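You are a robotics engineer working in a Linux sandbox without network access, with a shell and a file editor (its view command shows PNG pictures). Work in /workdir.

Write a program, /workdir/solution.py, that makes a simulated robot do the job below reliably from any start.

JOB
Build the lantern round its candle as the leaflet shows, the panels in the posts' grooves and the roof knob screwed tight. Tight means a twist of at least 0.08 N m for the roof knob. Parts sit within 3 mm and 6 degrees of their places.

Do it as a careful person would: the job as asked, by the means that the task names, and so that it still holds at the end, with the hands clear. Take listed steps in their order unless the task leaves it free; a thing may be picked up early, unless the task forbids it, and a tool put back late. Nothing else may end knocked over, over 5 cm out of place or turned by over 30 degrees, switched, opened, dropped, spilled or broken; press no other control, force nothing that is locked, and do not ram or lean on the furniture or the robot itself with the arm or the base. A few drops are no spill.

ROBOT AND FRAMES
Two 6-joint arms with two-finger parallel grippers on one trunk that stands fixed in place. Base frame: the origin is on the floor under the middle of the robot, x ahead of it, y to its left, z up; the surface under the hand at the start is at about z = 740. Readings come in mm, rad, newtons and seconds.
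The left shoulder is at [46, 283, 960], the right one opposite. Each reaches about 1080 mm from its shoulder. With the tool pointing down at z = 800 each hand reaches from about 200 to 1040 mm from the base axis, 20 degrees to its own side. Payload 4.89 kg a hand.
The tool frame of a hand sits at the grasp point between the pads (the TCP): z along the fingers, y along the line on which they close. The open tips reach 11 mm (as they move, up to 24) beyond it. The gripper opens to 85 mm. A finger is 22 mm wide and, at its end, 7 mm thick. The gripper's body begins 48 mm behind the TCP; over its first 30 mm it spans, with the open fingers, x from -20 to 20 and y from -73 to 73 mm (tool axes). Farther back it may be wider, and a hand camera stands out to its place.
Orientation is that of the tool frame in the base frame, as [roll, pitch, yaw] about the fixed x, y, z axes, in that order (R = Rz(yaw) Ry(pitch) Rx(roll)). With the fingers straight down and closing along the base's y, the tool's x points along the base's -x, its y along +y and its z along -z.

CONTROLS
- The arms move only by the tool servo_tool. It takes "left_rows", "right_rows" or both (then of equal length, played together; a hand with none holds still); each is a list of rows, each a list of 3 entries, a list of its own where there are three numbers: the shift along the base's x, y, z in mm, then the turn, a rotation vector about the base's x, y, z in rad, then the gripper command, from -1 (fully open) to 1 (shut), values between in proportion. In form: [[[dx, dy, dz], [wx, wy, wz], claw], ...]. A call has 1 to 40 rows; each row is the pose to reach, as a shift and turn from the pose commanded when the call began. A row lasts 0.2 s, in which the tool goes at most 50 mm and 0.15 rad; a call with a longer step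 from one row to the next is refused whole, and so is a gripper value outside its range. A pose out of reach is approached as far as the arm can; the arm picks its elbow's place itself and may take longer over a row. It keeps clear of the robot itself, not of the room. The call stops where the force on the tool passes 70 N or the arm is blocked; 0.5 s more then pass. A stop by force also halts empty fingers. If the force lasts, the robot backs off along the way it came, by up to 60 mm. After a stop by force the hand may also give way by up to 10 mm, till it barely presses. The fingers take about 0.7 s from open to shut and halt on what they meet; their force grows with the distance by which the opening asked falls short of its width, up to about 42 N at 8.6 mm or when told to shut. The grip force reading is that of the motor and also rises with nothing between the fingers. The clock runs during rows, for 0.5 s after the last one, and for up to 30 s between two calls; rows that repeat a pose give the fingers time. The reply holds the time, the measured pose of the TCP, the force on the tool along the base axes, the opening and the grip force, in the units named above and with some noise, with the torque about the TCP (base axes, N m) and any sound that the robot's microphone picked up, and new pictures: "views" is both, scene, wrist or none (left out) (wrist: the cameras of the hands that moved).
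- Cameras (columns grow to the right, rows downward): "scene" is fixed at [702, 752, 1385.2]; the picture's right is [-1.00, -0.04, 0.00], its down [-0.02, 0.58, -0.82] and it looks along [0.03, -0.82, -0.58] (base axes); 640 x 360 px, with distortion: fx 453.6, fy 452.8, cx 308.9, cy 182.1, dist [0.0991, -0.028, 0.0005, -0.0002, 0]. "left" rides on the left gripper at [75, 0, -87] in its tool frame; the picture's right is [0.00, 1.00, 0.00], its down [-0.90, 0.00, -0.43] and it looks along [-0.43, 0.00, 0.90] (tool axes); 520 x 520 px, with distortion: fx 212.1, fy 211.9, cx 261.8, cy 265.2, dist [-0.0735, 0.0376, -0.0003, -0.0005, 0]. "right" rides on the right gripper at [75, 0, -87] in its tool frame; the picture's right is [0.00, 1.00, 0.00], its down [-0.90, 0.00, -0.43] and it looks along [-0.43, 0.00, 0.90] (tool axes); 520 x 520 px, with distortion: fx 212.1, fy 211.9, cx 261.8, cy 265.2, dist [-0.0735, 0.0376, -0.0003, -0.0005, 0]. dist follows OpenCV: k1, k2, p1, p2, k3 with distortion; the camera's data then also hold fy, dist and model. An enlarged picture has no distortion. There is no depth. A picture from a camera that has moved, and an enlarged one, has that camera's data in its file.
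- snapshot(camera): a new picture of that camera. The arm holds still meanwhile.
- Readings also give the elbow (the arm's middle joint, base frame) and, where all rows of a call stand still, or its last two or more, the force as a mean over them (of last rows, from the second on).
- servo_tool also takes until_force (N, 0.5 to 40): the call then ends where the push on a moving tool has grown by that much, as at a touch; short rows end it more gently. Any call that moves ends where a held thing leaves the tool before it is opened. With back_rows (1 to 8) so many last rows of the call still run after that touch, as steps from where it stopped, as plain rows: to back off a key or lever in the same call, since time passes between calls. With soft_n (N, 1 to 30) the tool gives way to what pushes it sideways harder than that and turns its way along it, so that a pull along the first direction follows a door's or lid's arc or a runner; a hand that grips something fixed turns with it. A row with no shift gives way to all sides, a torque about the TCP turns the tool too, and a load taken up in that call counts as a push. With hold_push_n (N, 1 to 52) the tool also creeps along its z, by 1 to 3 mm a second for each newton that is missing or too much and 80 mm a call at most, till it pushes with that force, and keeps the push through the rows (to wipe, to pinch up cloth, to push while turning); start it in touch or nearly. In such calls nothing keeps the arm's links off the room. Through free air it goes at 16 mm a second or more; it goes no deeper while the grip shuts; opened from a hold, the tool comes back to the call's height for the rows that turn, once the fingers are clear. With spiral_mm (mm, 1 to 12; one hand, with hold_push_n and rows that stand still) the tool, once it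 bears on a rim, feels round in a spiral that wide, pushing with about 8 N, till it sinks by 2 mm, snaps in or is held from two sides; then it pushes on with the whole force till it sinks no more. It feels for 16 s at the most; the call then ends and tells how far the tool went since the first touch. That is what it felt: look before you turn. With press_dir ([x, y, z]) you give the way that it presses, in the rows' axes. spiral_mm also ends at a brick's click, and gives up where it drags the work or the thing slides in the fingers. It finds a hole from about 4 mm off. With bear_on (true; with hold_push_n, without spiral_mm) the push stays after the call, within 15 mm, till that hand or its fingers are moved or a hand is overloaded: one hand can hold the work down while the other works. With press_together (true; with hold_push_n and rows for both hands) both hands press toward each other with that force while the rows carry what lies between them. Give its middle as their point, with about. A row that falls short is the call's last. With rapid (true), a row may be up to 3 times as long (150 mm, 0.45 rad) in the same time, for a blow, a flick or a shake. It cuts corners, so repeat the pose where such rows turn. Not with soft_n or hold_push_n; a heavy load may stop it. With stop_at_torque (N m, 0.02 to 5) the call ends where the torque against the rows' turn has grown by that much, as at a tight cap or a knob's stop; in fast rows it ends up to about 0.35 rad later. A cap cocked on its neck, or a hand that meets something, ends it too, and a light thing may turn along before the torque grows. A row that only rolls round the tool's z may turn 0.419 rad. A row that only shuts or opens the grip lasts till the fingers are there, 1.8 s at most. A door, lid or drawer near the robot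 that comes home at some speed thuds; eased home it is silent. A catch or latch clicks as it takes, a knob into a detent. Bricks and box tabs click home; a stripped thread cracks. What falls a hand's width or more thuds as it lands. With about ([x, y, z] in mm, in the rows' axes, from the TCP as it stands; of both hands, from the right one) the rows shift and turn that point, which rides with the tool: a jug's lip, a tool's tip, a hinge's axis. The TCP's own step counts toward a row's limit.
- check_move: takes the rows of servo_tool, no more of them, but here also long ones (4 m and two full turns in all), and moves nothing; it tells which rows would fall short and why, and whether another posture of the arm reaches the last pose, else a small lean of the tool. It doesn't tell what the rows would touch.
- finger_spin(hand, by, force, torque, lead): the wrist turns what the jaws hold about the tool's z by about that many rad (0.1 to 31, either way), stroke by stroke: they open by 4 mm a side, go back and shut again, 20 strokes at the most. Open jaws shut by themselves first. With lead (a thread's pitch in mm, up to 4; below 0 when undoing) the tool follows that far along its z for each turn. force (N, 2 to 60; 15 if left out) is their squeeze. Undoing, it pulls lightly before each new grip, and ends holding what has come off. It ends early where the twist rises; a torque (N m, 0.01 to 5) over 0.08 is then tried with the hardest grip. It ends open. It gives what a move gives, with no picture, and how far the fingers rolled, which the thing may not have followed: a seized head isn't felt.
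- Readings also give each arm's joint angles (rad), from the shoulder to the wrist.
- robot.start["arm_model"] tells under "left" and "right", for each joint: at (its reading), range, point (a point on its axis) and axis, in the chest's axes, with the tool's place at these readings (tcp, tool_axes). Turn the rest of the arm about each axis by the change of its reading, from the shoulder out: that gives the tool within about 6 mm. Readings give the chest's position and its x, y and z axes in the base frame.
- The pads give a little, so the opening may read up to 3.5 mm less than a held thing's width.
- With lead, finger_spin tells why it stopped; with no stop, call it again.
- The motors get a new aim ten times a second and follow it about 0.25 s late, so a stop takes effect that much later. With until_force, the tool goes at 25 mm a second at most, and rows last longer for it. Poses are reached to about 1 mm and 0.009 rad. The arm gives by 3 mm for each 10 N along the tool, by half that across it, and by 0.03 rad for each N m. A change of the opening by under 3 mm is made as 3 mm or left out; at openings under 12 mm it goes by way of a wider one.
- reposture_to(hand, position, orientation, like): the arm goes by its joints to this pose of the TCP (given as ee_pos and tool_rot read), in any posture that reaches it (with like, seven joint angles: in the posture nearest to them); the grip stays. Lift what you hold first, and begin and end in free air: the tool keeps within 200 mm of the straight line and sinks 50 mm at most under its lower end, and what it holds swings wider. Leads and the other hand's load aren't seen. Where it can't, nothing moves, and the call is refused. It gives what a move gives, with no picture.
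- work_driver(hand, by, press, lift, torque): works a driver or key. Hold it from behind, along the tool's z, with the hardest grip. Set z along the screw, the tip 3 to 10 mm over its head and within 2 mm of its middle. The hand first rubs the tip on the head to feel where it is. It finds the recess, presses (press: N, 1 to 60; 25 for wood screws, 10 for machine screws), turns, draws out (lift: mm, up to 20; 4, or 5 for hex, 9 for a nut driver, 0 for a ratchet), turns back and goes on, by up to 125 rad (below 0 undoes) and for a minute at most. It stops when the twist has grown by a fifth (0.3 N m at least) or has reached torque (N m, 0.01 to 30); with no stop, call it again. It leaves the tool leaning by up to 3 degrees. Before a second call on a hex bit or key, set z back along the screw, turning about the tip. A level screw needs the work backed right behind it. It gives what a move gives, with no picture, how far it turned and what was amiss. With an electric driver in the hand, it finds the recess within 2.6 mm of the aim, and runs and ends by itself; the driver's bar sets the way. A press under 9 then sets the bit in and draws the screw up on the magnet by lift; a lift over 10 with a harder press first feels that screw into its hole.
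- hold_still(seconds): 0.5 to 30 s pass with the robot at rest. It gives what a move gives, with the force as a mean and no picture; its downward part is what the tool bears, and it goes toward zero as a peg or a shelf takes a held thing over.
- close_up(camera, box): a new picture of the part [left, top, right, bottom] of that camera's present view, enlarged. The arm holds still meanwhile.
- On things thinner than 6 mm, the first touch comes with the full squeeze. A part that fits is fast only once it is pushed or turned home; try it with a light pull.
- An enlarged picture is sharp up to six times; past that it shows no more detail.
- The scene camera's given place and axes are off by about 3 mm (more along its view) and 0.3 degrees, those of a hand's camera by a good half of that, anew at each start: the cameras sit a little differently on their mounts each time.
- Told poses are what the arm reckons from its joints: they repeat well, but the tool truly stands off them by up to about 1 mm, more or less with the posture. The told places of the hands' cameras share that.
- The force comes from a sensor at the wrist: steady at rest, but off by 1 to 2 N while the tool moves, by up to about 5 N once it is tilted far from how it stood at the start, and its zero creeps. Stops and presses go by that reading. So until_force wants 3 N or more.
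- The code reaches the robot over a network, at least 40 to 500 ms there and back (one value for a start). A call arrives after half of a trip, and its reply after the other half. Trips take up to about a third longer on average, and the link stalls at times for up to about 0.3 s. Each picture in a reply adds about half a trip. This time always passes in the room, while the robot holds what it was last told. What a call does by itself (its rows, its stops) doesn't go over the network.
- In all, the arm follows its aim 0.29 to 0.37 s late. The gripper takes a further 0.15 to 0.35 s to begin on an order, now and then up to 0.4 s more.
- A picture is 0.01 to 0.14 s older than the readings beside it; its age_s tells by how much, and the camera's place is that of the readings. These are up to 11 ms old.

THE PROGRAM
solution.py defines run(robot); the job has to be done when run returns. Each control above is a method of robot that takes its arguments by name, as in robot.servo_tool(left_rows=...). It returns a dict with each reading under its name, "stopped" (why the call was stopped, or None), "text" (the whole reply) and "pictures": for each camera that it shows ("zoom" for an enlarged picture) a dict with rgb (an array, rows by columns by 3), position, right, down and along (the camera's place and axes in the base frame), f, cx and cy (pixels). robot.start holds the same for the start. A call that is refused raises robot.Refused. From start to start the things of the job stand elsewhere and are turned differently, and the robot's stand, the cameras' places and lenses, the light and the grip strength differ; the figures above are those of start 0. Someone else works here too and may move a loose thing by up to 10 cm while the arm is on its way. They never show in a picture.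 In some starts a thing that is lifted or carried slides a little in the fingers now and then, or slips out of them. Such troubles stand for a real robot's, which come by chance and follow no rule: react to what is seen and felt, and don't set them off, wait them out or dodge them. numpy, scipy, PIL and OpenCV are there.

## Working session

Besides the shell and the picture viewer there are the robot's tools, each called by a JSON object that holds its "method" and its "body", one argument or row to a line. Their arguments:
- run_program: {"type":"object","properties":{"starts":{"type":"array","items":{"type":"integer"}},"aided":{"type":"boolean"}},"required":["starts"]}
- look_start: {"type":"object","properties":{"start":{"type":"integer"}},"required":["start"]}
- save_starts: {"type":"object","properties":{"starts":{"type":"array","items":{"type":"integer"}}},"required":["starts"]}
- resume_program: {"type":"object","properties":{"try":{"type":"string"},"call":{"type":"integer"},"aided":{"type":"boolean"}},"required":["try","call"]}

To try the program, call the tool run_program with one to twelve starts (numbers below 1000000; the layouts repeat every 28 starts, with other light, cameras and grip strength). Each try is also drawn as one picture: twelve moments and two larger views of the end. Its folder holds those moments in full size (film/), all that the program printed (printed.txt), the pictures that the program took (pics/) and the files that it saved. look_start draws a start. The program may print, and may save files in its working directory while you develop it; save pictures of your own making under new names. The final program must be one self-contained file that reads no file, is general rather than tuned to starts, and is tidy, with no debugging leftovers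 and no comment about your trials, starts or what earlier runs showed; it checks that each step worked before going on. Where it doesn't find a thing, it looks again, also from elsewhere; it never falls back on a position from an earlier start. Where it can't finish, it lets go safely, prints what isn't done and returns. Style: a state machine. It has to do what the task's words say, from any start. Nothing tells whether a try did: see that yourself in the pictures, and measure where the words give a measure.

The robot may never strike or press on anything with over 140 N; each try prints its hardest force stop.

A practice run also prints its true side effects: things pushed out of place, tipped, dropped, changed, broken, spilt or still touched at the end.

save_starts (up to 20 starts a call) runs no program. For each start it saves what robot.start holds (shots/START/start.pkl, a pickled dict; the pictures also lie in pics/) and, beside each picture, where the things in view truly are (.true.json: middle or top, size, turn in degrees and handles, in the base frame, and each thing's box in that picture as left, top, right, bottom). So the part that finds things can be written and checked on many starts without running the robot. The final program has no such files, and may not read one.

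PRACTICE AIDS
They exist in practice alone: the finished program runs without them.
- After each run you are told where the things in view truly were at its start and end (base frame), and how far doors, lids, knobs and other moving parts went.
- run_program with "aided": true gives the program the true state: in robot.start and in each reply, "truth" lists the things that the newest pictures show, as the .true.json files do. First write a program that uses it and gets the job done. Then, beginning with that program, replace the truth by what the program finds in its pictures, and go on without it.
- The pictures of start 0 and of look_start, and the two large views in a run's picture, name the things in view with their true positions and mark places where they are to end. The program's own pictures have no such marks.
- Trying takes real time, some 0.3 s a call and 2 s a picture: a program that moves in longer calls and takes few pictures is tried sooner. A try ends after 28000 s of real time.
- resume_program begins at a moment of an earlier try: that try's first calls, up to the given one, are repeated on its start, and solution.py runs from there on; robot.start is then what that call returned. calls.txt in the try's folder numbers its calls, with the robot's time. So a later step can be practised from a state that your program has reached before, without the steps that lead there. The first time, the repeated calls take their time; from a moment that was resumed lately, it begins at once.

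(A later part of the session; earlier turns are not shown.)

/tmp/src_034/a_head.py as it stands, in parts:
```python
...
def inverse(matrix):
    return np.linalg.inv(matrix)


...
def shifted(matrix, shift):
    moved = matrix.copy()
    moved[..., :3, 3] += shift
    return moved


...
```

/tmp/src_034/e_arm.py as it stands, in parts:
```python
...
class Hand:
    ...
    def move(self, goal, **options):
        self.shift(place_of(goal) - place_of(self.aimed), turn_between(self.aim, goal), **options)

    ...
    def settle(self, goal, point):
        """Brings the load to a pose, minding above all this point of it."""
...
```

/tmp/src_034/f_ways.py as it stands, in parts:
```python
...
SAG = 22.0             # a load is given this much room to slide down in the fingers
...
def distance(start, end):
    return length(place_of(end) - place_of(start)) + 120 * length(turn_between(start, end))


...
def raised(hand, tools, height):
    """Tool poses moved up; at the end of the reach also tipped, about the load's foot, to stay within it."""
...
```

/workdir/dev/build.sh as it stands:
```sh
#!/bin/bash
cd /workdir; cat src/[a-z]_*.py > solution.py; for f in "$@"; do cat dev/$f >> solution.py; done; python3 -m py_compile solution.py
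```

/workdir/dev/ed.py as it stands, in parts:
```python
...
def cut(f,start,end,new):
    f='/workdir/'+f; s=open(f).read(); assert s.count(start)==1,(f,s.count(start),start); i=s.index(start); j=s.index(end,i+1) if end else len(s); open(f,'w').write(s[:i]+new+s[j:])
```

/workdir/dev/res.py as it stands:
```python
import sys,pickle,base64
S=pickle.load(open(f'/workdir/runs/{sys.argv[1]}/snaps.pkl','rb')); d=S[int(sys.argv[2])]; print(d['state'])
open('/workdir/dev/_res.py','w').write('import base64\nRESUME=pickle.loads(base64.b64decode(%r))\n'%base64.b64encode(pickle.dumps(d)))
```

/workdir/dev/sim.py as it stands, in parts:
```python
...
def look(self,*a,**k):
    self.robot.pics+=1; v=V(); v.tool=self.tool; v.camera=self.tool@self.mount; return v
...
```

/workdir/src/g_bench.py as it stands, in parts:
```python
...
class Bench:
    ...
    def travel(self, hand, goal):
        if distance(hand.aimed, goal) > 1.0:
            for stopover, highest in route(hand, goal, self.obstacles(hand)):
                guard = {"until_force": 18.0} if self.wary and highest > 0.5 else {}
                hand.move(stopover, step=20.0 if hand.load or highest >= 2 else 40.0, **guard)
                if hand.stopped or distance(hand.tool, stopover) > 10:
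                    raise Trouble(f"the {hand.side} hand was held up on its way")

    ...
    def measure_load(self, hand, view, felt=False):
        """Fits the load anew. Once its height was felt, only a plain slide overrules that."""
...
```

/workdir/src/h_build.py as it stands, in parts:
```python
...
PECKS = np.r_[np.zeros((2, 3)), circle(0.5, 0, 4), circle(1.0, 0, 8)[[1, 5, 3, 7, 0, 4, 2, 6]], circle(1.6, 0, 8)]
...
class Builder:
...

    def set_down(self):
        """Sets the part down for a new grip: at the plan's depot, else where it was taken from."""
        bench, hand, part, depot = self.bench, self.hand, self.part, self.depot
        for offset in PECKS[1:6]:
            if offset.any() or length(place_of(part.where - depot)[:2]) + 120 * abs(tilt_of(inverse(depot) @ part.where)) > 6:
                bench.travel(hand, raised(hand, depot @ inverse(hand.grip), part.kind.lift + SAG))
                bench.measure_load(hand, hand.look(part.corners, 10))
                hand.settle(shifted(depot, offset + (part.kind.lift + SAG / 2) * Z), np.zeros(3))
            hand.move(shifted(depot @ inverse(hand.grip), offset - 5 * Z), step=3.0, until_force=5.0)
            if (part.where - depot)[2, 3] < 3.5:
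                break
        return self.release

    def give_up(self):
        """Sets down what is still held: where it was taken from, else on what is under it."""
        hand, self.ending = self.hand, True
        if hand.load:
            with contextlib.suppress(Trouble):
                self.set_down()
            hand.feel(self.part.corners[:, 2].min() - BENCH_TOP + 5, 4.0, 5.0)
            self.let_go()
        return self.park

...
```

```bash
cd /workdir; cat src/c_kit.py; sed -n 1,60p dev/sim.py
```

```text
# ---------------------------------------------------------------------------------------------
# The kit. Each part's origin is the middle of its foot, with z up.
# ---------------------------------------------------------------------------------------------

BENCH_TOP = 740.0
BOARD_TOP = BENCH_TOP + 9
PITCH = 58.0           # from the lantern's axis to a post's or a panel's middle
ROUND = 18             # a round part counts as one with so many equal sides


def quarters(matrix):
    return [pose(turn=k * QUARTER * Z) @ matrix for k in range(4)]


def base_shape():
    edges = cage(square(82, 1.2), square(82, 30)) + loop(circle(28.8, 30))
    for x, y, _ in square(PITCH, 0):
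        edges += loop(square(11.5, 30, x, y))
    return Shape([box((-82, -82, 0), (82, 82, 30))], edges)


def post_shape():
    """A square bar with grooves in its faces +x and +y."""
    section = vec((-11, -11, 0), (11, -11, 0), (11, -3.6, 0), (6, -3.6, 0), (6, 3.6, 0), (11, 3.6, 0),
                  (11, 11, 0), (3.6, 11, 0), (3.6, 6, 0), (-3.6, 6, 0), (-3.6, 11, 0), (-11, 11, 0))
    solids = [box((-11, -11, 0), (6, 6, 140)), box((-11, -11, 0), (11, -3.6, 140)),
              box((-11, -11, 0), (-3.6, 11, 140)), box((3.6, 3.6, 0), (11, 11, 140))]
    return Shape(solids, cage(section, section + 140 * Z), 2.0)


def panel_shape():
    """A frame in the x-z plane, with two diagonal bars."""
    solids = [box((-51.5, -3, 0), (-37.5, 3, 115)), box((37.5, -3, 0), (51.5, 3, 115)),
              box((-51.5, -3, 0), (51.5, 3, 14)), box((-51.5, -3, 101), (51.5, 3, 115))]
    for side in (-1, 1):
        ends = (side * 41, 10), (-side * 41, 105)
        solids.append(vec(*[(x + dx, y, z) for x, z in ends for dx in (-5, 5) for y in (-2.5, 2.5)]))
    edges = cage(rectangle(51.5, 3, 0), rectangle(51.5, 3, 115))
    for y in (-3, 3):
        edges += [(vec(x, y, 24), vec(x, y, 91)) for x in (-37.5, 37.5)]
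        edges += [(vec(-28, y, z), vec(28, y, z)) for z in (14, 101)]
    for x, z in (51.5, 0), (51.5, 115), (37.5, 115):      # held, it is seen edge on: its short edges tell the most
        for side, y in itertools.product((-1, 1), (-1, -0.4, 0.4, 1)):
            edges.append((vec(side * x, y - 0.2, z), vec(side * x, y + 0.2, z)))
    return Shape(solids, edges)


def frame_shape():
    rails = [carry(where, box((44.3, -78, 0), (78, 78, 18))) for where in quarters(pose())]
    return Shape(rails, cage(square(78, 0), square(78, 18)) + cage(square(44.3, 1), square(44.3, 18)))


def roof_shape():
    """A plug for the frame's opening, a hipped roof, a block and the knob's stud."""
    solids = [box((-43, -43, 0), (43, 43, 8)), np.r_[square(75, 8), square(74, 12), square(22, 43.2)],
              box((-19, -19, 43), (19, 19, 61.2))]
    edges = cage(square(74, 12), square(22, 43.2)) + loop(square(75, 8)) + cage(square(19, 43.2), square(19, 61.2))
    return Shape(solids, edges, rounds=[lathe((2.8, 62), (2.8, 85.5))])


def dish_shape():
    rings = [loop(circle(radius, z, 12)) for radius in (23.4, 28) for z in (0, 17)]
    solids = [np.vstack(wall) for wall in zip(*rings)] + [lathe((26, 0), (26, 5.5))[::4]]
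    edges = loop(circle(28, 17)) + loop(circle(23.75, 17)) + loop(circle(22.6, 5.5))
    return Shape(solids, edges, 2.0, [lathe((26.8, 0), (28, 1.3), (28, 17))], hollow=True)


def candle_shape():
    wick = box((-1, -1, 70), (1, 1, 77))
    return Shape([wick], loop(circle(21.6, 69.6)), 2.0, [lathe((21.4, 0), (21.9, 0.6), (21.9, 69), (21, 70))])


def dome_shape():
    edges = loop(circle(27.05, 8.4)) + loop(circle(4.55, 14, 16))
    return Shape([], edges, 2.0, [lathe((26, 0), (27.05, 1), (27.05, 8.4), (11, 14))])


def knob_shape():
    edges = loop(circle(9.05, 0, 24)) + loop(circle(3.25, 0.3, 32))
    return Shape([], edges, 1.5, [lathe((9.6, 0), (13.5, 6), (14, 13), (13.55, 18), (9.3, 23), (4, 26))])


def plate(half_x, half_y, low, high, spacing=3.0):
    return Shape([box((-half_x, -half_y, low), (half_x, half_y, high))], loop(rectangle(half_x, half_y, high)), spacing)


class Kind:
    """A sort of thing: its shape, how many turns about z leave it the same, and how it is gripped.

    A hold is the point that the fingertips reach down to, with the yaw of the fingers; the
    leans, in degrees, stand in the order in which they are liked. A rack has slots for other things.
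    """

    def __init__(self, name, shape, sides, count=1, width=0.0, holds=(), leans=(), slots=()):
        self.name, self.shape, self.sides, self.count, self.width, self.slots = name, shape, sides, count, width, slots
        self.opening = width + 17
        tips = holds[0][0][2] if holds else 0.0
        self.grasp = shape.corners[length(shape.corners[:, :2]) > 8, 2].max() - tips    # how far the pads cover it
        self.rise = shape.high[2] - tips + 12                               # till the fingers are clear of it
        self.lift = 28.0 if count > 1 else 14.0                             # till it is clear of its rack or the board
        self.turns = np.array([pose(turn=k * 2 * math.pi / sides * Z) for k in range(sides)])
        grips, dislikes = [], []
        for (at, yaw), (rank, lean) in itertools.product(holds, enumerate(leans)):
            sine = math.sin(lean * DEG)
            ends = pose(at, yaw * Z) @ tool_pose((12 * sine, 0, 11 * abs(sine)), 0, lean * DEG)
            grips.append(self.turns @ ends @ pose(-fingertip(width) * Z))
            dislikes.append((4 + 300 / self.grasp ** 1.2) * rank + abs(at[0]))
        self.grips, self.dislikes = np.array(grips), np.array(dislikes)     # tool poses, by hold and by turn

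    def resting(self, at, tilt, heading):
        """Its pose when it rests with its middle over a point, tilted towards a heading."""
        where = pose(turn=heading * Z) @ pose(turn=tilt * Y) @ pose(-self.shape.middle)
        return shifted(where, at - carry(where, self.shape.corners)[:, 2].min() * Z)

    def waist_grips(self, height):
        """Grips by which it can be turned over, from all round its axis and all along it."""
        angles = (0, 20, 38, 45, 52, 70, 90, 110, 128, 135, 142)
        turns = self.turns if self.sides == ROUND else np.array(quarters(pose()))
        inset = pose((self.width / 2 - 8.5 - fingertip(self.width)) * Z)
        return np.array([turns @ tool_pose(height * Z, 0, angle * DEG) @ inset
                         for angle in angles + tuple(-angle for angle in angles[1:])])


LEANS = (0, 10, -10, 20, -20, 30, -30, 38, -38, 45)
FORWARD_LEANS = (10, 0, 20, -10, 30, -20, 38, -30, 45, -38)
BASE = Kind("base", base_shape(), 4)
DISH = Kind("dish", dish_shape(), ROUND, 1, 56, [((0, 0, 7), 0)], LEANS)
CANDLE = Kind("candle", candle_shape(), ROUND, 1, 44, [((0, 0, 37), 0)], FORWARD_LEANS)
POST = Kind("post", post_shape(), 1, 4, 22, [((0, 0, 108), k * QUARTER) for k in range(4)], FORWARD_LEANS)
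PANEL = Kind("panel", panel_shape(), 2, 4, 6, [((x, 0, 89), 0) for x in (0, -22, 22)], LEANS)
FRAME = Kind("top frame", frame_shape(), 4, 1, 33.7, [((0, y, 2.5), 0) for y in (-61.15, 61.15)], FORWARD_LEANS[:6])
ROOF = Kind("roof", roof_shape(), 4, 1, 38, [((0, 0, 45.5), 0)], FORWARD_LEANS[:6])
DOME = Kind("dome", dome_shape(), ROUND, 1, 53, [((0, 0, 2), 0)], LEANS[:5])
KNOB = Kind("knob", knob_shape(), ROUND, 1, 27.5, [((0, 0, 2.5), 0)], LEANS[:1])
BOARD = Kind("work board", plate(175, 450, -9, 0, 8.0), 2)
POST_RACK = Kind("post rack", plate(55, 55, 0, 20), 4, slots=[(POST, at) for at in quarters(pose((33, 33, 4)))])
PANEL_RACK = Kind("panel rack", plate(95, 62, 0, 20), 2,
                  slots=[(PANEL, pose((x, 0, 4), QUARTER * Z)) for x in (-75, -25, 25, 75)])
POST_TOP = Shape(POST.shape.solids, [edge for edge in POST.shape.edges if min(edge[0][2], edge[1][2]) > 0], 1.0)
PLAIN_POST = Shape([box((-11, -11, 0), (11, 11, 140))], cage(square(11, 0), square(11, 140)))
RACKS = {POST: POST_RACK, PANEL: PANEL_RACK}
PERCHES = [pose((12 * side, 0, 9), -10 * side * DEG * Y) for side in (1, -1)]      # a panel on its slot's rim
TILTS = {KNOB: (0, 86, 124, 152, 180), POST: (90, 82, 74)}     # in degrees: how a part that fell over may rest
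WAIST_GRIPS = {KNOB: KNOB.waist_grips(13), POST: POST.waist_grips(120)}
KIT = BASE, FRAME, PANEL_RACK, POST_RACK, ROOF, PANEL, POST, CANDLE, DOME, DISH, KNOB


class Thing:
    def __init__(self, kind, where):
        self.kind, self.shape, self.where = kind, kind.shape, where

    @property
    def corners(self):
        return carry(self.where, self.shape.corners)


class Seat:
    """A part's place, in the base's frame, with the marks on the things that bear it.

    The part goes in from depth mm above that place, and is then screwed on by thread mm more.
    """

    def __init__(self, kind, where, depth=0.0, marks=(), thread=0.0):
        self.kind, self.where, self.depth, self.marks, self.thread = kind, where, depth, marks, thread
        self.thing = None


def leaflet():
    """The seats, step by step."""
    base = Seat(BASE, pose())
    dish = Seat(DISH, pose(24 * Z), 6, [(base, circle(29, 30, 8))])
    candle = Seat(CANDLE, pose(29.5 * Z), 11.5, [(dish, circle(23.75, 41, 8))])
    posts = [Seat(POST, where, 18, [(base, carry(where, square(11.5, 18)))])
             for where in quarters(pose((-PITCH, -PITCH, 12)))]
    panels = [Seat(PANEL, where, 122, [(posts[k], carry(where, [(-52, 0, 122)])),
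                                       (posts[(k + 1) % 4], carry(where, [(52, 0, 122)]))])
              for k, where in enumerate(quarters(pose((0, -PITCH, 30))))]
    frame = Seat(FRAME, pose(146 * Z), 6, [(post, carry(post.where, [140 * Z])) for post in posts])
    roof = Seat(ROOF, pose(156 * Z), 8, [(frame, square(44.3, 164))])
    dome = Seat(DOME, pose(218 * Z), 24, [(roof, vec(242 * Z))])
    knob = Seat(KNOB, pose(238 * Z), 3.6, [(roof, vec(242 * Z))], 6)
    return [[base], [dish], [candle], posts, panels, [frame], [roof], [dome], [knob]]
from lib import *
import lib
class Kin(FakeRobot):
    def __init__(s,n):
        super().__init__(n); s.r=dict(s.start); s.calls=0; s.pics=0; s.b=None; s.worst=(99,''); s.tilt=(0,'')
    def servo_tool(s,until_force=None,**k):
        (key,rows),=k.items(); side=key[:-5]; s.calls+=1
        prev=np.zeros(6)
        for a,w,c in rows:
            cur=np.r_[a,w]; assert length((cur-prev)[:3])<=50 and length((cur-prev)[3:])<=.15; prev=cur
        a,w,c=rows[-1]; r=s.r; r['stopped']=None; a=vec(*a)
        h=[h for h in s.b.bench.hands if h.side==side][0]
        if until_force and h.load and a[2]<0:
            floor=s.b.seat.depth*(s.now=='sound')
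            if s.b.height()+a[2]<floor: a[2]=floor-s.b.height(); r['stopped']='touch'
        if h.load and s.now!='pick':
            sl=h.posture(shifted(tipped(h.tool,w),a)[None])[0][0]; s.worst=min(s.worst,(round(sl),s.now+h.load.kind.name)); s.tilt=max(s.tilt,(round(tilt_of(h.load.where)/DEG),s.now+h.load.kind.name))
        r[side+'_ee_pos']=r[side+'_ee_pos']+a
        r[side+'_tool_rot']=(Rotation.from_rotvec(w)*Rotation.from_euler('xyz',r[side+'_tool_rot'])).as_euler('xyz')
        r[side+'_grip_width']=s.b.part.kind.width if c==1 else (1-c)/2*85
        return dict(r)
    def finger_spin(s,**k): s.r['text']='torque asked for'; s.r['stopped']=None; s.r[k['hand']+'_grip_width']=36; return dict(s.r)
class V: pass
def look(self,*a,**k):
    self.robot.pics+=1; v=V(); v.tool=self.tool; v.camera=self.tool@self.mount; return v
Hand.look=look
Bench.measure=Bench.measure_lantern=lambda *a,**k:True
Bench.measure_load=Bench.check=lambda *a,**k:None
Bench.fit_resting=lambda s,v,k,g,*a:(g,1.0)
V.trace=lambda *a:[[]]
Bench.search=lambda self,hand,view,sure: setattr(self,'things',self.things+[t for t in self.truth if t not in self.things and (t.where[1,3]>self.base.where[1,3]+60)==(hand.sign>0)])
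def calibrate(self,hand):
    top=self.base.where@pose(30*Z)
    for yaw,lean in (0,-15),(0,15),(-90*hand.sign,0),(80*hand.sign,-30):
        self.face(hand,carry(top,square(82,0)),hand.aiming(tool_pose(Z,yaw*DEG,lean*DEG),place_of(top),300),BOARD_TOP+160,self.built)
        if VERB: print('   cal',hand.side,tp(hand.tool))
    hand.calibrated=True
Bench.calibrate=calibrate
def tp(T):
    y=T[:3,1]; yaw=math.atan2(-y[0],y[1]); R=pose(turn=-yaw*Z)@T
    return f'{place_of(T).round().astype(int)} yaw {yaw/DEG:.0f} lean {math.atan2(R[0,2],-R[2,2])/DEG:.0f}'
VERB=os.environ.get('V')
_route=route
def route(hand,goal,obs):
    t=time.time(); r=_route(hand,goal,obs)
    if VERB=='2': print('      route',hand.side,[(tp(a),round(float(b),1)) for a,b in r],f'{time.time()-t:.1f}s')
    return r
lib.route=route
def simulate(n):
    r=Kin(n); b=r.b=Builder(r); bench=b.bench; T=true_things(n)
    bench.truth=T+[Thing(POST_RACK,shifted(T[1].where,(110,195,0))),Thing(PANEL_RACK,shifted(T[1].where,(70,365,0)))]
    def fb():
        h=bench.hands[1]; bench.take_up(h); bench.travel(h,tool_pose((800,-200,1085)))
        bench.board=T[0].where; bench.seats[0].thing=T[1]; bench.things+=T[:2]; bench.room+=[(s,bench.board) for s in SURROUNDINGS]; bench.take_up(h)
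    bench.find_board=fb
    state=b.begin; t0=time.time(); out=[]
    while state:
        name=r.now=state.__name__
        try: state=state()
        except Trouble as e: print(n,'TROUBLE in',name,b.part and b.part.kind.name,e); break
```

```bash
cd /workdir; python3 - <<'E'
import sys; sys.path.insert(0,'dev')
from ed import *
cut('src/h_build.py','    def set_down(self):','    def give_up(self):','''    def set_down(self):
        """Sets the part down for a new grip: at the plan's depot, else where it was taken from."""
        bench, hand, part, depot = self.bench, self.hand, self.part, self.depot
        askew = distance(shifted(depot, (part.where - depot)[2, 3] * Z), part.where) > 6
        for offset in PECKS[1:6]:
            if askew or offset.any():
                bench.travel(hand, raised(hand, depot @ inverse(hand.grip), part.kind.lift + SAG))
                with contextlib.suppress(Trouble):      # where it is not made out, it goes down by feel alone
                    bench.measure_load(hand, hand.look(part.corners, 10))
                hand.settle(shifted(depot, offset + (part.kind.lift + SAG / 2) * Z), np.zeros(3))
            hand.move(shifted(depot @ inverse(hand.grip), offset - 5 * Z), step=3.0, until_force=5.0)
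            if (part.where - depot)[2, 3] < 3.5:
                break
        return self.release

''')
E
cat dev/ed.py; sed -n 345,372p src/h_build.py; awk 'length>120 {print FILENAME": "FNR}' src/*.py; dev/build.sh; python3 dev/lint.py; python3 dev/sim.py 0 3 | tail; grep -n "^\[2[345]" runs/034_start124/log.txt
```

```text
def sub(f,a,b):
    f='/workdir/'+f; s=open(f).read(); assert s.count(a)==1,(f,s.count(a),a); open(f,'w').write(s.replace(a,b))
def cut(f,start,end,new):
    f='/workdir/'+f; s=open(f).read(); assert s.count(start)==1,(f,s.count(start),start); i=s.index(start); j=s.index(end,i+1) if end else len(s); open(f,'w').write(s[:i]+new+s[j:])
        self.snags += 1
        return self.survey if self.snags < 2 and self.plan.depot is None else self.set_down

    def set_down(self):
        """Sets the part down for a new grip: at the plan's depot, else where it was taken from."""
        bench, hand, part, depot = self.bench, self.hand, self.part, self.depot
        askew = distance(shifted(depot, (part.where - depot)[2, 3] * Z), part.where) > 6
        for offset in PECKS[1:6]:
            if askew or offset.any():
                bench.travel(hand, raised(hand, depot @ inverse(hand.grip), part.kind.lift + SAG))
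                with contextlib.suppress(Trouble):      # where it is not made out, it goes down by feel alone
                    bench.measure_load(hand, hand.look(part.corners, 10))
                hand.settle(shifted(depot, offset + (part.kind.lift + SAG / 2) * Z), np.zeros(3))
            hand.move(shifted(depot @ inverse(hand.grip), offset - 5 * Z), step=3.0, until_force=5.0)
            if (part.where - depot)[2, 3] < 3.5:
                break
        return self.release

    def give_up(self):
        """Sets down what is still held: where it was taken from, else on what is under it."""
        hand, self.ending = self.hand, True
        if hand.load:
            with contextlib.suppress(Trouble):
                self.set_down()
            hand.feel(self.part.corners[:, 2].min() - BENCH_TOP + 5, 4.0, 5.0)
            self.let_go()
        return self.park

unused local .0 genexpr
unused local hollow __init__
unused local name gathered
unused local matrix quarters
unused local height waist_grips
unused local turns waist_grips
unused local inset waist_grips
unused local .0 genexpr
unused local .0 genexpr
unused local normals leverage
unused local grain leverage
unused local pixels leverage
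unused local .0 genexpr
unused local .0 genexpr
unused local .0 genexpr
unused local elbow posture
unused local .0 genexpr
unused local .0 genexpr
unused local without shapes
unused local hand surroundings
unused local centre face
unused local shifts face
unused local headings fit_stance
unused local at fit_stance
unused local view fit_grooves
unused local where fit_grooves
unused local others fit_grooves
unused local droop fit_load
unused local footprint vacant
unused local last guesses
unused local freedom guesses
unused local .0 genexpr
unused local .0 genexpr
unused local .0 genexpr
unused local kinds lose
unused local spared lose
unused local .0 genexpr
unused local .0 genexpr
unused local racks sought
unused local kind stations
unused local .0 genexpr
unused local .0 genexpr
unused local .0 genexpr
unused local .0 genexpr
unused local .0 genexpr
unused local hand aversions
unused local kind aversions
unused local .0 genexpr
unused local .0 genexpr
unused local spot regrips
unused local heading regrips
unused local .0 genexpr
unused local aside sound
unused local .0 genexpr
1757 lines; longest 120
0 (14, 'bringpost') (15, 'bringpanel') di:r7/108 ca:r0/141 po:r2/38 po:l0/42 po:l0/26 po:l0/36 pa:l1/18L30 pa:l1/26 pa:l1/51 pa:l0/33 to:l8/107 ro:r0/123 do:r7/59 kn:r10/67
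3 (4, 'enterknob') (5, 'lowerpanel') di:r7/18 ca:r0/80 po:l2/26L38 po:l0/17 po:l2/24 po:l0/47 pa:l1/16L-30 pa:l1/17 pa:l1/32 pa:l6/3T to:l8/89 ro:r0/58 do:r7/47 kn:r10/4
415:[230 t451 r854] pick
421:[238 t465 r873] set_down
423:[239 t467 r877] release
424:[241 t471 r883] survey
```

```bash
cd /workdir; cat > dev/stop_one.py <<'E'
_N0=[None]
def STOP_AT(b,name):
    n=len(b.bench.built)
    if _N0[0] is None: _N0[0]=n
    return n>_N0[0]
E
python3 dev/res.py 034_start124 238 && dev/build.sh dbg.py _res.py stop_one.py
```

```text
set_down
```

{"method": "resume_program", "body": {
  "try": "034_start124",
  "call": 238,
  "aided": true
}}

```text
start 124: the program ran to its end; ended at 575 s after 55 calls; force stops 0; side effects: none; picture: runs/035_start124/film.png
truly, at the start (base frame, mm): candle dish middle [865.0, -251.0, 757.0], turned -3.0 degrees; pillar candle middle [849.0, -330.0, 787.0], turned 88.0 degrees; corner post middle [852.0, 163.0, 823.0], turned -90.0 degrees; crossed panel middle [770.0, 300.0, 810.0], turned -90.0 degrees; corner post middle [852.0, 97.0, 823.0], turned -180.0 degrees; crossed panel middle [820.0, 300.0, 810.0], turned -90.0 degrees; corner post middle [918.0, 163.0, 823.0], turned 0.0 degrees; crossed panel middle [870.0, 300.0, 810.0], turned -90.0 degrees; corner post middle [918.0, 97.0, 823.0], turned -90.0 degrees; crossed panel middle [920.0, 300.0, 810.0], turned -90.0 degrees; top frame middle [718.0, 127.0, 758.0], turned -90.0 degrees; lantern roof middle [725.0, -255.0, 792.0], turned -90.0 degrees; cupola dome middle [943.0, -403.0, 756.0], turned -10.0 degrees; roof knob middle [770.0, -394.0, 762.0], turned 29.0 degrees; lantern base middle [775.0, -65.0, 764.0], turned -90.0 degrees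; lantern work board middle [785.0, -65.0, 754.0], turned -90.0 degrees
truly, at the end (base frame, mm): candle dish middle [774.0, -65.0, 781.0], turned 76.0 degrees; pillar candle middle [775.0, -65.0, 817.0], turned 88.0 degrees; corner post middle [717.0, -123.0, 831.0], turned 0.0 degrees; crossed panel middle [833.0, -64.0, 836.0], turned 90.0 degrees; corner post middle [717.0, -7.0, 831.0], turned -90.0 degrees; crossed panel middle [820.0, 300.0, 810.0], turned -90.0 degrees; corner post middle [833.0, -123.0, 831.0], turned 90.0 degrees; crossed panel middle [870.0, 300.0, 810.0], turned -90.0 degrees; corner post middle [833.0, -7.0, 831.0], turned 180.0 degrees; crossed panel middle [920.0, 300.0, 810.0], turned -90.0 degrees; top frame middle [718.0, 127.0, 758.0], turned -90.0 degrees; lantern roof middle [725.0, -255.0, 792.0], turned -90.0 degrees; cupola dome middle [943.0, -403.0, 756.0], turned -10.0 degrees; roof knob middle [770.0, -394.0, 762.0], turned 28.0 degrees; lantern base middle [775.0, -65.0, 764.0], turned -90.0 degrees; lantern work board middle [785.0, -65.0, 754.0], turned -90.0 degrees
Not done: panel not in its place; panel not in its place; panel not in its place; top frame not in its place; roof not in its place; dome not in its place; knob not in its place; roof knob not tight
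END 293 calls 104 pics t575 r680 built 8
```

```bash
cd /workdir; cut -c1-190 runs/035_start124/log.txt | head -60; python3 dev/res.py 034_start124 241 && dev/build.sh dbg.py _res.py stop_one.py
```

```text
[238 t0 r505] set_down
    v086 panel 0.75 n3 d[-0.04 -1.59  0.  ] r[-0.6 -0.   0. ] at [919.64 295.88 801.39] y90.2 t[0.3 0.5]
    v086 panel 0.75 n3 d[-0.04 -0.86  0.  ] r[-1.2 -0.  -0. ] at [919.64 295.46 801.37] y90.2 t[0.3 1. ]
    v086 panel 0.73 n4 d[-0.09 -2.29  9.  ] r[-1.8 -0.   0. ] at [919.61 292.68 799.96] y90.2 t[0.2 1.6]
    v086 panel 0.92 n4 d[-0.1   1.54 14.41] r[-4.7 -0.  -0. ] at [919.62 289.92 805.55] y90.2 t[0.2 4.6]
    v086 panel 0.92 n4 d[-0.1   1.54 14.41] r[-4.7 -0.  -0. ] at [919.62 289.93 805.55] y90.2 t[0.2 4.6]
        TRUE dish [774.0, -65.0, 781.0] yaw 76.0 tilt 1 | off [ 0.9  1.4 -0.5] 0.0 mine tilt 0.0
        TRUE candle [775.0, -65.0, 817.0] yaw 88.0 tilt 1 | off [ 0.9  1.9 -0. ] 0.0 mine tilt 0.0
        TRUE post [717.0, -123.0, 831.0] yaw 0.0 tilt 0 | off [ 0.7  1.8 -0. ] -0.3 mine tilt 0.0
        TRUE panel [770.0, 300.0, 810.0] yaw -90.0 tilt 0 | off [ 1.   1.5 -0.5] 0.0 mine tilt 0.0
        TRUE post [717.0, -7.0, 831.0] yaw -90.0 tilt 0 | off [ 1.2  1.5 -0. ] 0.3 mine tilt 0.0
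        TRUE panel [820.0, 300.0, 810.0] yaw -90.0 tilt 0 | off [ 1.   1.5 -0.5] 0.1 mine tilt 0.0
        TRUE post [833.0, -123.0, 831.0] yaw 90.0 tilt 0 | off [ 1.2  1.9 -0. ] -0.4 mine tilt 0.0
        TRUE panel [870.0, 300.0, 810.0] yaw -90.0 tilt 0 | off [ 0.9  1.3 -0.5] 0.1 mine tilt 0.0
        TRUE post [833.0, -7.0, 831.0] yaw 180.0 tilt 0 | off [ 1.1  1.3 -0. ] 0.3 mine tilt 0.0
        TRUE panel [920.0, 296.0, 863.0] yaw -90.0 tilt 5 | off [ 0.8  1.8 -0.3] -0.1 mine tilt 4.5
        TRUE top frame [718.0, 127.0, 758.0] yaw -90.0 tilt 0 | off [0.8 1.4 0. ] -0.1 mine tilt 0.0
      feel 14.1 free rel [364.08 -87.49  13.52] y0.3 t[0.2 0.5] F[0.2 0.  0.1] T[-0.01  0.07  0.03]
      feel 0.1 free rel [364.48 -86.78  12.62] y0.3 t[0.2 0.5] F[-0.1 -0.4  0.7] T[0.09 0.01 0.06]
      feel 43.9 STOP rel [364.38 -86.25 -26.08] y0.2 t[ 0. -0.] F[ 0.1 -0.4  0.8] T[0.07 0.02 0.07]
[243 t475 r520] release
[245 t479 r525] survey
        TRUE panel [920.0, 300.0, 810.0] yaw -90.0 tilt 0 | off [ 1.4  2.3 -0.4] -0.2 mine tilt 0.0
    v088 stocked 0.87 n3 d[ 0.6 -0.1  0. ] r[0.  0.  0.1] at [844.58 298.55 749.  ] y0.1 t[0. 0.]
    v089 panel 0.90 n3 d[0.19 0.15 0.  ] r[0. 0. 0.] at [769.78 298.55 753.  ] y90.1 t[0. 0.]
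    v090 panel 0.77 n3 d[ 0.04 -0.18  0.  ] r[ 0.  0. -0.] at [819.63 298.32 753.  ] y90.1 t[0. 0.]
        TRUE panel [820.0, 300.0, 810.0] yaw -90.0 tilt 0 | off [ 0.4  1.7 -0.5] -0.1 mine tilt 0.0
    v091 panel 0.82 n3 d[ 0.11 -0.09  0.  ] r[0.  0.  0.1] at [869.7  298.51 753.  ] y90.2 t[0. 0.]
    v092 panel 0.72 n3 d[-0.31 -0.17  0.  ] r[0.  0.  0.1] at [919.27 298.54 753.  ] y90.2 t[0. 0.]
        TRUE panel [920.0, 300.0, 810.0] yaw -90.0 tilt 0 | off [ 0.7  1.5 -0.5] -0.2 mine tilt 0.0
[252 t482 r535] choose
==================== panel left [769.8 292.4 868.5] yaw 90 lean 30 -> [831.8 -60.5 894.5] yaw -90 lean 30
[252 t482 r536] view_seat
    v093 lantern 0.89 n3 d[ 0.04 -0.32  0.  ] r[ 0.   0.  -0.1] at [773.9  -66.72 749.  ] y-0.0 t[0. 0.]
    v093 lantern 0.90 n4 d[0.09 0.25 0.81] r[ 0.  0. -0.] at [773.96 -66.18 749.81] y0.0 t[0. 0.]
    v093 post 0.97 n3 d[ 0.15 -0.07  0.  ] r[ 0.   0.  -0.1] at [ 831.91 -125.29  761.  ] y90.2 t[0. 0.]
    v093 post 0.99 n3 d[-0.09  0.02  0.  ] r[0. 0. 0.] at [831.94  -8.59 761.  ] y179.6 t[0. 0.]
        TRUE dish [774.0, -65.0, 781.0] yaw 76.0 tilt 1 | off [ 0.8  1.6 -0.5] 0.0 mine tilt 0.0
        TRUE post [833.0, -7.0, 831.0] yaw 180.0 tilt 0 | off [ 1.1  1.6 -0. ] 0.4 mine tilt 0.0
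        TRUE base [775.0, -65.0, 764.0] yaw -90.0 tilt 0 | off [ 1.1  1.7 -0. ] 0.0 mine tilt 0.0
[255 t491 r542] sight
    v094 panel 0.94 n3 d[-0.11  0.8   0.  ] r[ 0.   0.  -0.1] at [769.67 299.35 753.  ] y-90.0 t[ 0. -0.]
[259 t500 r551] pick
    v096 panel 0.86 n3 d[-0.02  0.23  0.  ] r[-0.  -0.   0.1] at [769.65 299.59 753.  ] y-89.9 t[ 0. -0.]
    v097 panel 0.89 n3 d[0.27 0.62 0.  ] r[-0.3 -0.   0. ] at [769.52 299.76 781.04] y-89.9 t[0.2 0.3]
    v097 panel 0.89 n3 d[0.27 0.6  0.  ] r[-0.3 -0.  -0. ] at [769.52 299.73 781.04] y-89.9 t[0.2 0.3]
    v097 panel 0.90 n4 d[ 0.27  0.34 10.72] r[-0.3 -0.  -0. ] at [769.53 299.57 781.36] y-89.9 t[0.2 0.3]
        TRUE panel [770.0, 300.0, 839.0] yaw -90.0 tilt 0 | off [ 0.3 -0.1  0.4] -0.1 mine tilt 0.4
[267 t513 r567] bring
    v098 panel 0.88 n3 d[-0.1  -0.04  0.  ] r[-0. -0. -0.] at [832.24 -65.91 941.08] y90.2 t[0.1 0. ]
    v098 panel 0.89 n3 d[-0.11  0.61  0.  ] r[-0.5 -0.  -0. ] at [832.24 -66.05 941.09] y90.2 t[0.1 0.5]
    v098 panel 0.91 n4 d[-0.1   0.08 10.54] r[-0. -0. -0.] at [832.24 -65.83 941.22] y90.2 t[0.1 0. ]
    v098 lantern 0.88 n3 d[-0.06  0.28  0.  ] r[ 0.  0. -0.] at [773.85 -66.42 749.  ] y-0.1 t[0. 0.]
    v098 lantern 0.88 n4 d[-0.06  0.28 -0.02] r[ 0.  0. -0.] at [773.84 -66.42 748.98] y-0.1 t[0. 0.]
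        TRUE panel [833.0, -64.0, 999.0] yaw 90.0 tilt 0 | off [0.7 2.4 0.4] -0.1 mine tilt 0.1
        TRUE post [717.0, -7.0, 831.0] yaw -90.0 tilt 0 | off [ 1.1  1.4 -0. ] 0.4 mine tilt 0.0
        TRUE base [775.0, -65.0, 764.0] yaw -90.0 tilt 0 | off [ 1.2  1.4 -0. ] 0.1 mine tilt 0.0
[271 t524 r580] sound
      feel 35.1 free rel [ 58.07   0.01 126.55] y0.2 t[-0.1 -0.1] F[-0.1 -0.7 -0.3] T[0.07 0.   0.08]
      feel 22.0 STOP rel [ 58.27  -0.09 122.05] y0.2 t[-0.1 -0.1] F[0.4 0.  1.1] T[-0.01  0.06  0.03]
survey
```

{"method": "resume_program", "body": {
  "try": "034_start124",
  "call": 241,
  "aided": true
}}

```text
start 124: the program ran to its end; ended at 576 s after 50 calls; force stops 0; side effects: none; picture: runs/036_start124/film.png
truly, at the start (base frame, mm): candle dish middle [865.0, -251.0, 757.0], turned -3.0 degrees; pillar candle middle [849.0, -330.0, 787.0], turned 88.0 degrees; corner post middle [852.0, 163.0, 823.0], turned -90.0 degrees; crossed panel middle [770.0, 300.0, 810.0], turned -90.0 degrees; corner post middle [852.0, 97.0, 823.0], turned -180.0 degrees; crossed panel middle [820.0, 300.0, 810.0], turned -90.0 degrees; corner post middle [918.0, 163.0, 823.0], turned 0.0 degrees; crossed panel middle [870.0, 300.0, 810.0], turned -90.0 degrees; corner post middle [918.0, 97.0, 823.0], turned -90.0 degrees; crossed panel middle [920.0, 300.0, 810.0], turned -90.0 degrees; top frame middle [718.0, 127.0, 758.0], turned -90.0 degrees; lantern roof middle [725.0, -255.0, 792.0], turned -90.0 degrees; cupola dome middle [943.0, -403.0, 756.0], turned -10.0 degrees; roof knob middle [770.0, -394.0, 762.0], turned 29.0 degrees; lantern base middle [775.0, -65.0, 764.0], turned -90.0 degrees; lantern work board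 middle [785.0, -65.0, 754.0], turned -90.0 degrees
truly, at the end (base frame, mm): candle dish middle [774.0, -65.0, 781.0], turned 76.0 degrees; pillar candle middle [775.0, -65.0, 817.0], turned 88.0 degrees; corner post middle [717.0, -123.0, 831.0], turned 0.0 degrees; crossed panel middle [770.0, 300.0, 810.0], turned -90.0 degrees; corner post middle [717.0, -7.0, 831.0], turned -90.0 degrees; crossed panel middle [820.0, 300.0, 810.0], turned -90.0 degrees; corner post middle [833.0, -123.0, 831.0], turned 90.0 degrees; crossed panel middle [870.0, 300.0, 810.0], turned -90.0 degrees; corner post middle [833.0, -7.0, 831.0], turned 180.0 degrees; crossed panel middle [833.0, -65.0, 836.0], turned 90.0 degrees; top frame middle [718.0, 127.0, 758.0], turned -90.0 degrees; lantern roof middle [725.0, -255.0, 792.0], turned -90.0 degrees; cupola dome middle [943.0, -403.0, 756.0], turned -10.0 degrees; roof knob middle [770.0, -394.0, 762.0], turned 28.0 degrees; lantern base middle [775.0, -65.0, 764.0], turned -90.0 degrees; lantern work board middle [785.0, -65.0, 754.0], turned -90.0 degrees
Not done: panel not in its place; panel not in its place; panel not in its place; top frame not in its place; roof not in its place; dome not in its place; knob not in its place; roof knob not tight
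END 291 calls 105 pics t576 r195 built 8
```

```bash
cd /workdir; grep -v TRUE runs/036_start124/log.txt | cut -c1-170 | head -48; dev/build.sh dbg.py; rm -rf /tmp/src_037; cp -r src /tmp/src_037; cp solution.py /tmp/good_037.py
```

```text
[241 t0 r10] survey
    v087 stocked 0.74 n3 d[0.26 0.06 0.  ] r[0.  0.  0.1] at [844.25 298.7  749.  ] y0.1 t[0. 0.]
    v088 panel 0.90 n3 d[0.15 0.09 0.  ] r[0. 0. 0.] at [769.39 298.62 753.  ] y90.1 t[0. 0.]
    v089 panel 0.81 n3 d[ 0.17 -0.12  0.  ] r[ 0.  0. -0.] at [819.42 298.52 753.  ] y90.1 t[0. 0.]
    v090 panel 0.79 n3 d[ 0.03 -0.1   0.  ] r[0. 0. 0.] at [869.27 298.66 753.  ] y90.2 t[0. 0.]
    v091 panel 0.42 n3 d[3.46 5.69 0.  ] r[0.  0.  5.2] at [922.71 304.57 753.  ] y95.3 t[0. 0.]
    v092 panel 0.36 n6 d[-0.25  0.67  0.08] r[-1.5  1.7  6. ] at [916.36 309.94 761.88] y95.9 t[ 2.6 -8.3]
    v093 panel 0.83 n6 d[-0.27 -1.46 -1.3 ] r[-0.1  0.4 -0.3] at [918.51 285.31 760.72] y89.9 t[ 0.5 10.1]
[250 t474 r27] choose
==================== panel left [919.4 299.6 875.5] yaw 90 lean 20 -> [831.8 -60.5 894.5] yaw -90 lean 30
[250 t474 r28] view_seat
    v094 lantern 0.90 n3 d[-0.08 -0.14  0.  ] r[ 0.   0.  -0.1] at [773.78 -66.51 749.  ] y-0.1 t[0. 0.]
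    v094 lantern 0.89 n4 d[-0.04  0.27  0.59] r[ 0.   0.  -0.1] at [773.82 -66.13 749.59] y-0.0 t[0. 0.]
    v094 post 0.96 n3 d[0.13 0.16 0.  ] r[ 0.   0.  -0.1] at [ 831.74 -124.88  761.  ] y90.2 t[0. 0.]
    v094 post 0.99 n3 d[-0.08  0.02  0.  ] r[0.  0.  0.1] at [831.85  -8.41 761.  ] y179.7 t[0. 0.]
[253 t486 r36] sight
    v095 panel 0.82 n6 d[ 0.61  1.38 -0.74] r[-0.  -0.4 -0.1] at [919.49 286.67 759.99] y-90.2 t[ 0.1 10.1]
[256 t494 r47] pick
    v097 panel 0.97 n6 d[-0.38 -0.05  1.06] r[-0.3 -0.1  0.1] at [919.26 286.29 761.11] y-90.2 t[-0.1 10.4]
    v098 panel 0.79 n3 d[0.21 0.1  0.  ] r[-0.2  0.   0. ] at [919.34 285.84 788.75] y-90.2 t[-0.1 10.6]
    v098 panel 0.82 n3 d[ 0.17 -1.49  0.  ] r[-1.7  0.   0. ] at [919.29 281.56 789.29] y-90.2 t[-0.1 12.1]
    v098 panel 0.89 n4 d[ 0.27 -0.43 11.44] r[ 0.1 -0.   0. ] at [919.4  285.77 789.7 ] y-90.2 t[-0.1 10.4]
    v098 panel 0.89 n4 d[ 0.27 -0.45 11.45] r[ 0.1 -0.   0. ] at [919.4  285.77 789.71] y-90.2 t[-0.1 10.4]
    v098 panel 0.89 n4 d[ 0.27 -0.45 11.45] r[ 0.1 -0.   0. ] at [919.39 285.76 789.72] y-90.2 t[-0.1 10.4]
[264 t507 r65] bring
    v099 panel 0.89 n3 d[-0.12  0.17  0.  ] r[-0. -0. -0.] at [832.12 -65.49 940.87] y90.1 t[0.  0.1]
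    v099 panel 0.89 n3 d[-0.12  0.16  0.  ] r[-0. -0.  0.] at [832.12 -65.49 940.87] y90.1 t[0.  0.1]
    v099 panel 0.92 n4 d[-0.12  0.47  9.92] r[-0.4 -0.  -0. ] at [832.12 -65.83 940.39] y90.1 t[0.  0.4]
    v099 lantern 0.88 n3 d[-0.31  0.02  0.  ] r[ 0.  0. -0.] at [773.47 -66.47 749.  ] y-0.1 t[0. 0.]
    v099 lantern 0.88 n4 d[-0.31  0.02  0.01] r[ 0.  0. -0.] at [773.48 -66.47 749.01] y-0.1 t[0. 0.]
[268 t518 r85] sound
      feel 35.1 free rel [ 57.72  -0.53 126.84] y0.1 t[ 0.1 -0. ] F[-0.1 -0.4 -0.7] T[-0.01  0.03  0.1 ]
      feel 22.0 STOP rel [ 57.92  -0.53 122.14] y0.1 t[ 0.1 -0. ] F[-0.1 -0.4  0.6] T[0.01 0.01 0.09]
    v100 panel 0.89 n3 d[ 0.05 -0.11 -0.  ] r[ 0.  0. -0.] at [832.38  -8.24 910.56] y90.2 t[0. 0.]
    v100 panel 0.89 n3 d[ 0.04 -0.11  0.  ] r[ 0.  0. -0.] at [832.38  -8.24 910.56] y90.2 t[0. 0.]
    v100 panel 0.89 n4 d[ 0.04 -0.19 10.32] r[ 0.  0. -0.] at [832.38  -8.29 910.48] y90.2 t[0. 0.]
    v100 panel 0.89 n3 d[ 0.05 -0.11 -0.  ] r[ 0.  0. -0.] at [832.38  -8.24 910.56] y90.2 t[0. 0.]
    v100 panel 0.89 n3 d[ 0.04 -0.11  0.  ] r[ 0.  0. -0.] at [832.38  -8.24 910.56] y90.2 t[0. 0.]
    v100 panel 0.89 n3 d[ 0.04 -0.11 -0.  ] r[ 0.  0. -0.] at [832.38  -8.25 910.56] y90.2 t[0. 0.]
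[273 t530 r103] enter
      feel 2.1 free rel [  1.47  -0.1  128.91] y0.1 t[-4.8  0.2] F[-0.1  0.3 -0.4] T[-0.08  0.03  0.09]
    v101 panel 0.90 n3 d[-0.02  0.61  0.  ] r[-0.4 -0.   0. ] at [831.13 -66.03 908.05] y90.1 t[-0.1 -4.3]
    v101 panel 0.90 n3 d[-0.02  0.6   0.  ] r[-0.4 -0.  -0. ] at [831.13 -66.07 908.05] y90.1 t[-0.1 -4.3]
    v101 panel 0.89 n4 d[-0.02  0.43 10.18] r[-0.3 -0.  -0. ] at [831.13 -66.14 907.84] y90.1 t[-0.1 -4.3]
    v101 panel 0.90 n3 d[-0.02  0.61  0.  ] r[-0.4 -0.   0. ] at [831.13 -66.03 908.05] y90.1 t[-0.1 -4.3]
    v101 panel 0.90 n3 d[-0.02  0.6   0.  ] r[-0.4 -0.  -0. ] at [831.13 -66.07 908.05] y90.1 t[-0.1 -4.3]
    v101 panel 0.90 n3 d[-0.02  0.62  0.  ] r[-0.4 -0.  -0. ] at [831.13 -66.05 908.05] y90.1 t[-0.1 -4.3]
    v101 lantern 0.90 n3 d[0.19 0.08 0.  ] r[ 0.  0. -0.] at [773.66 -66.36 749.  ] y-0.1 t[0. 0.]
```

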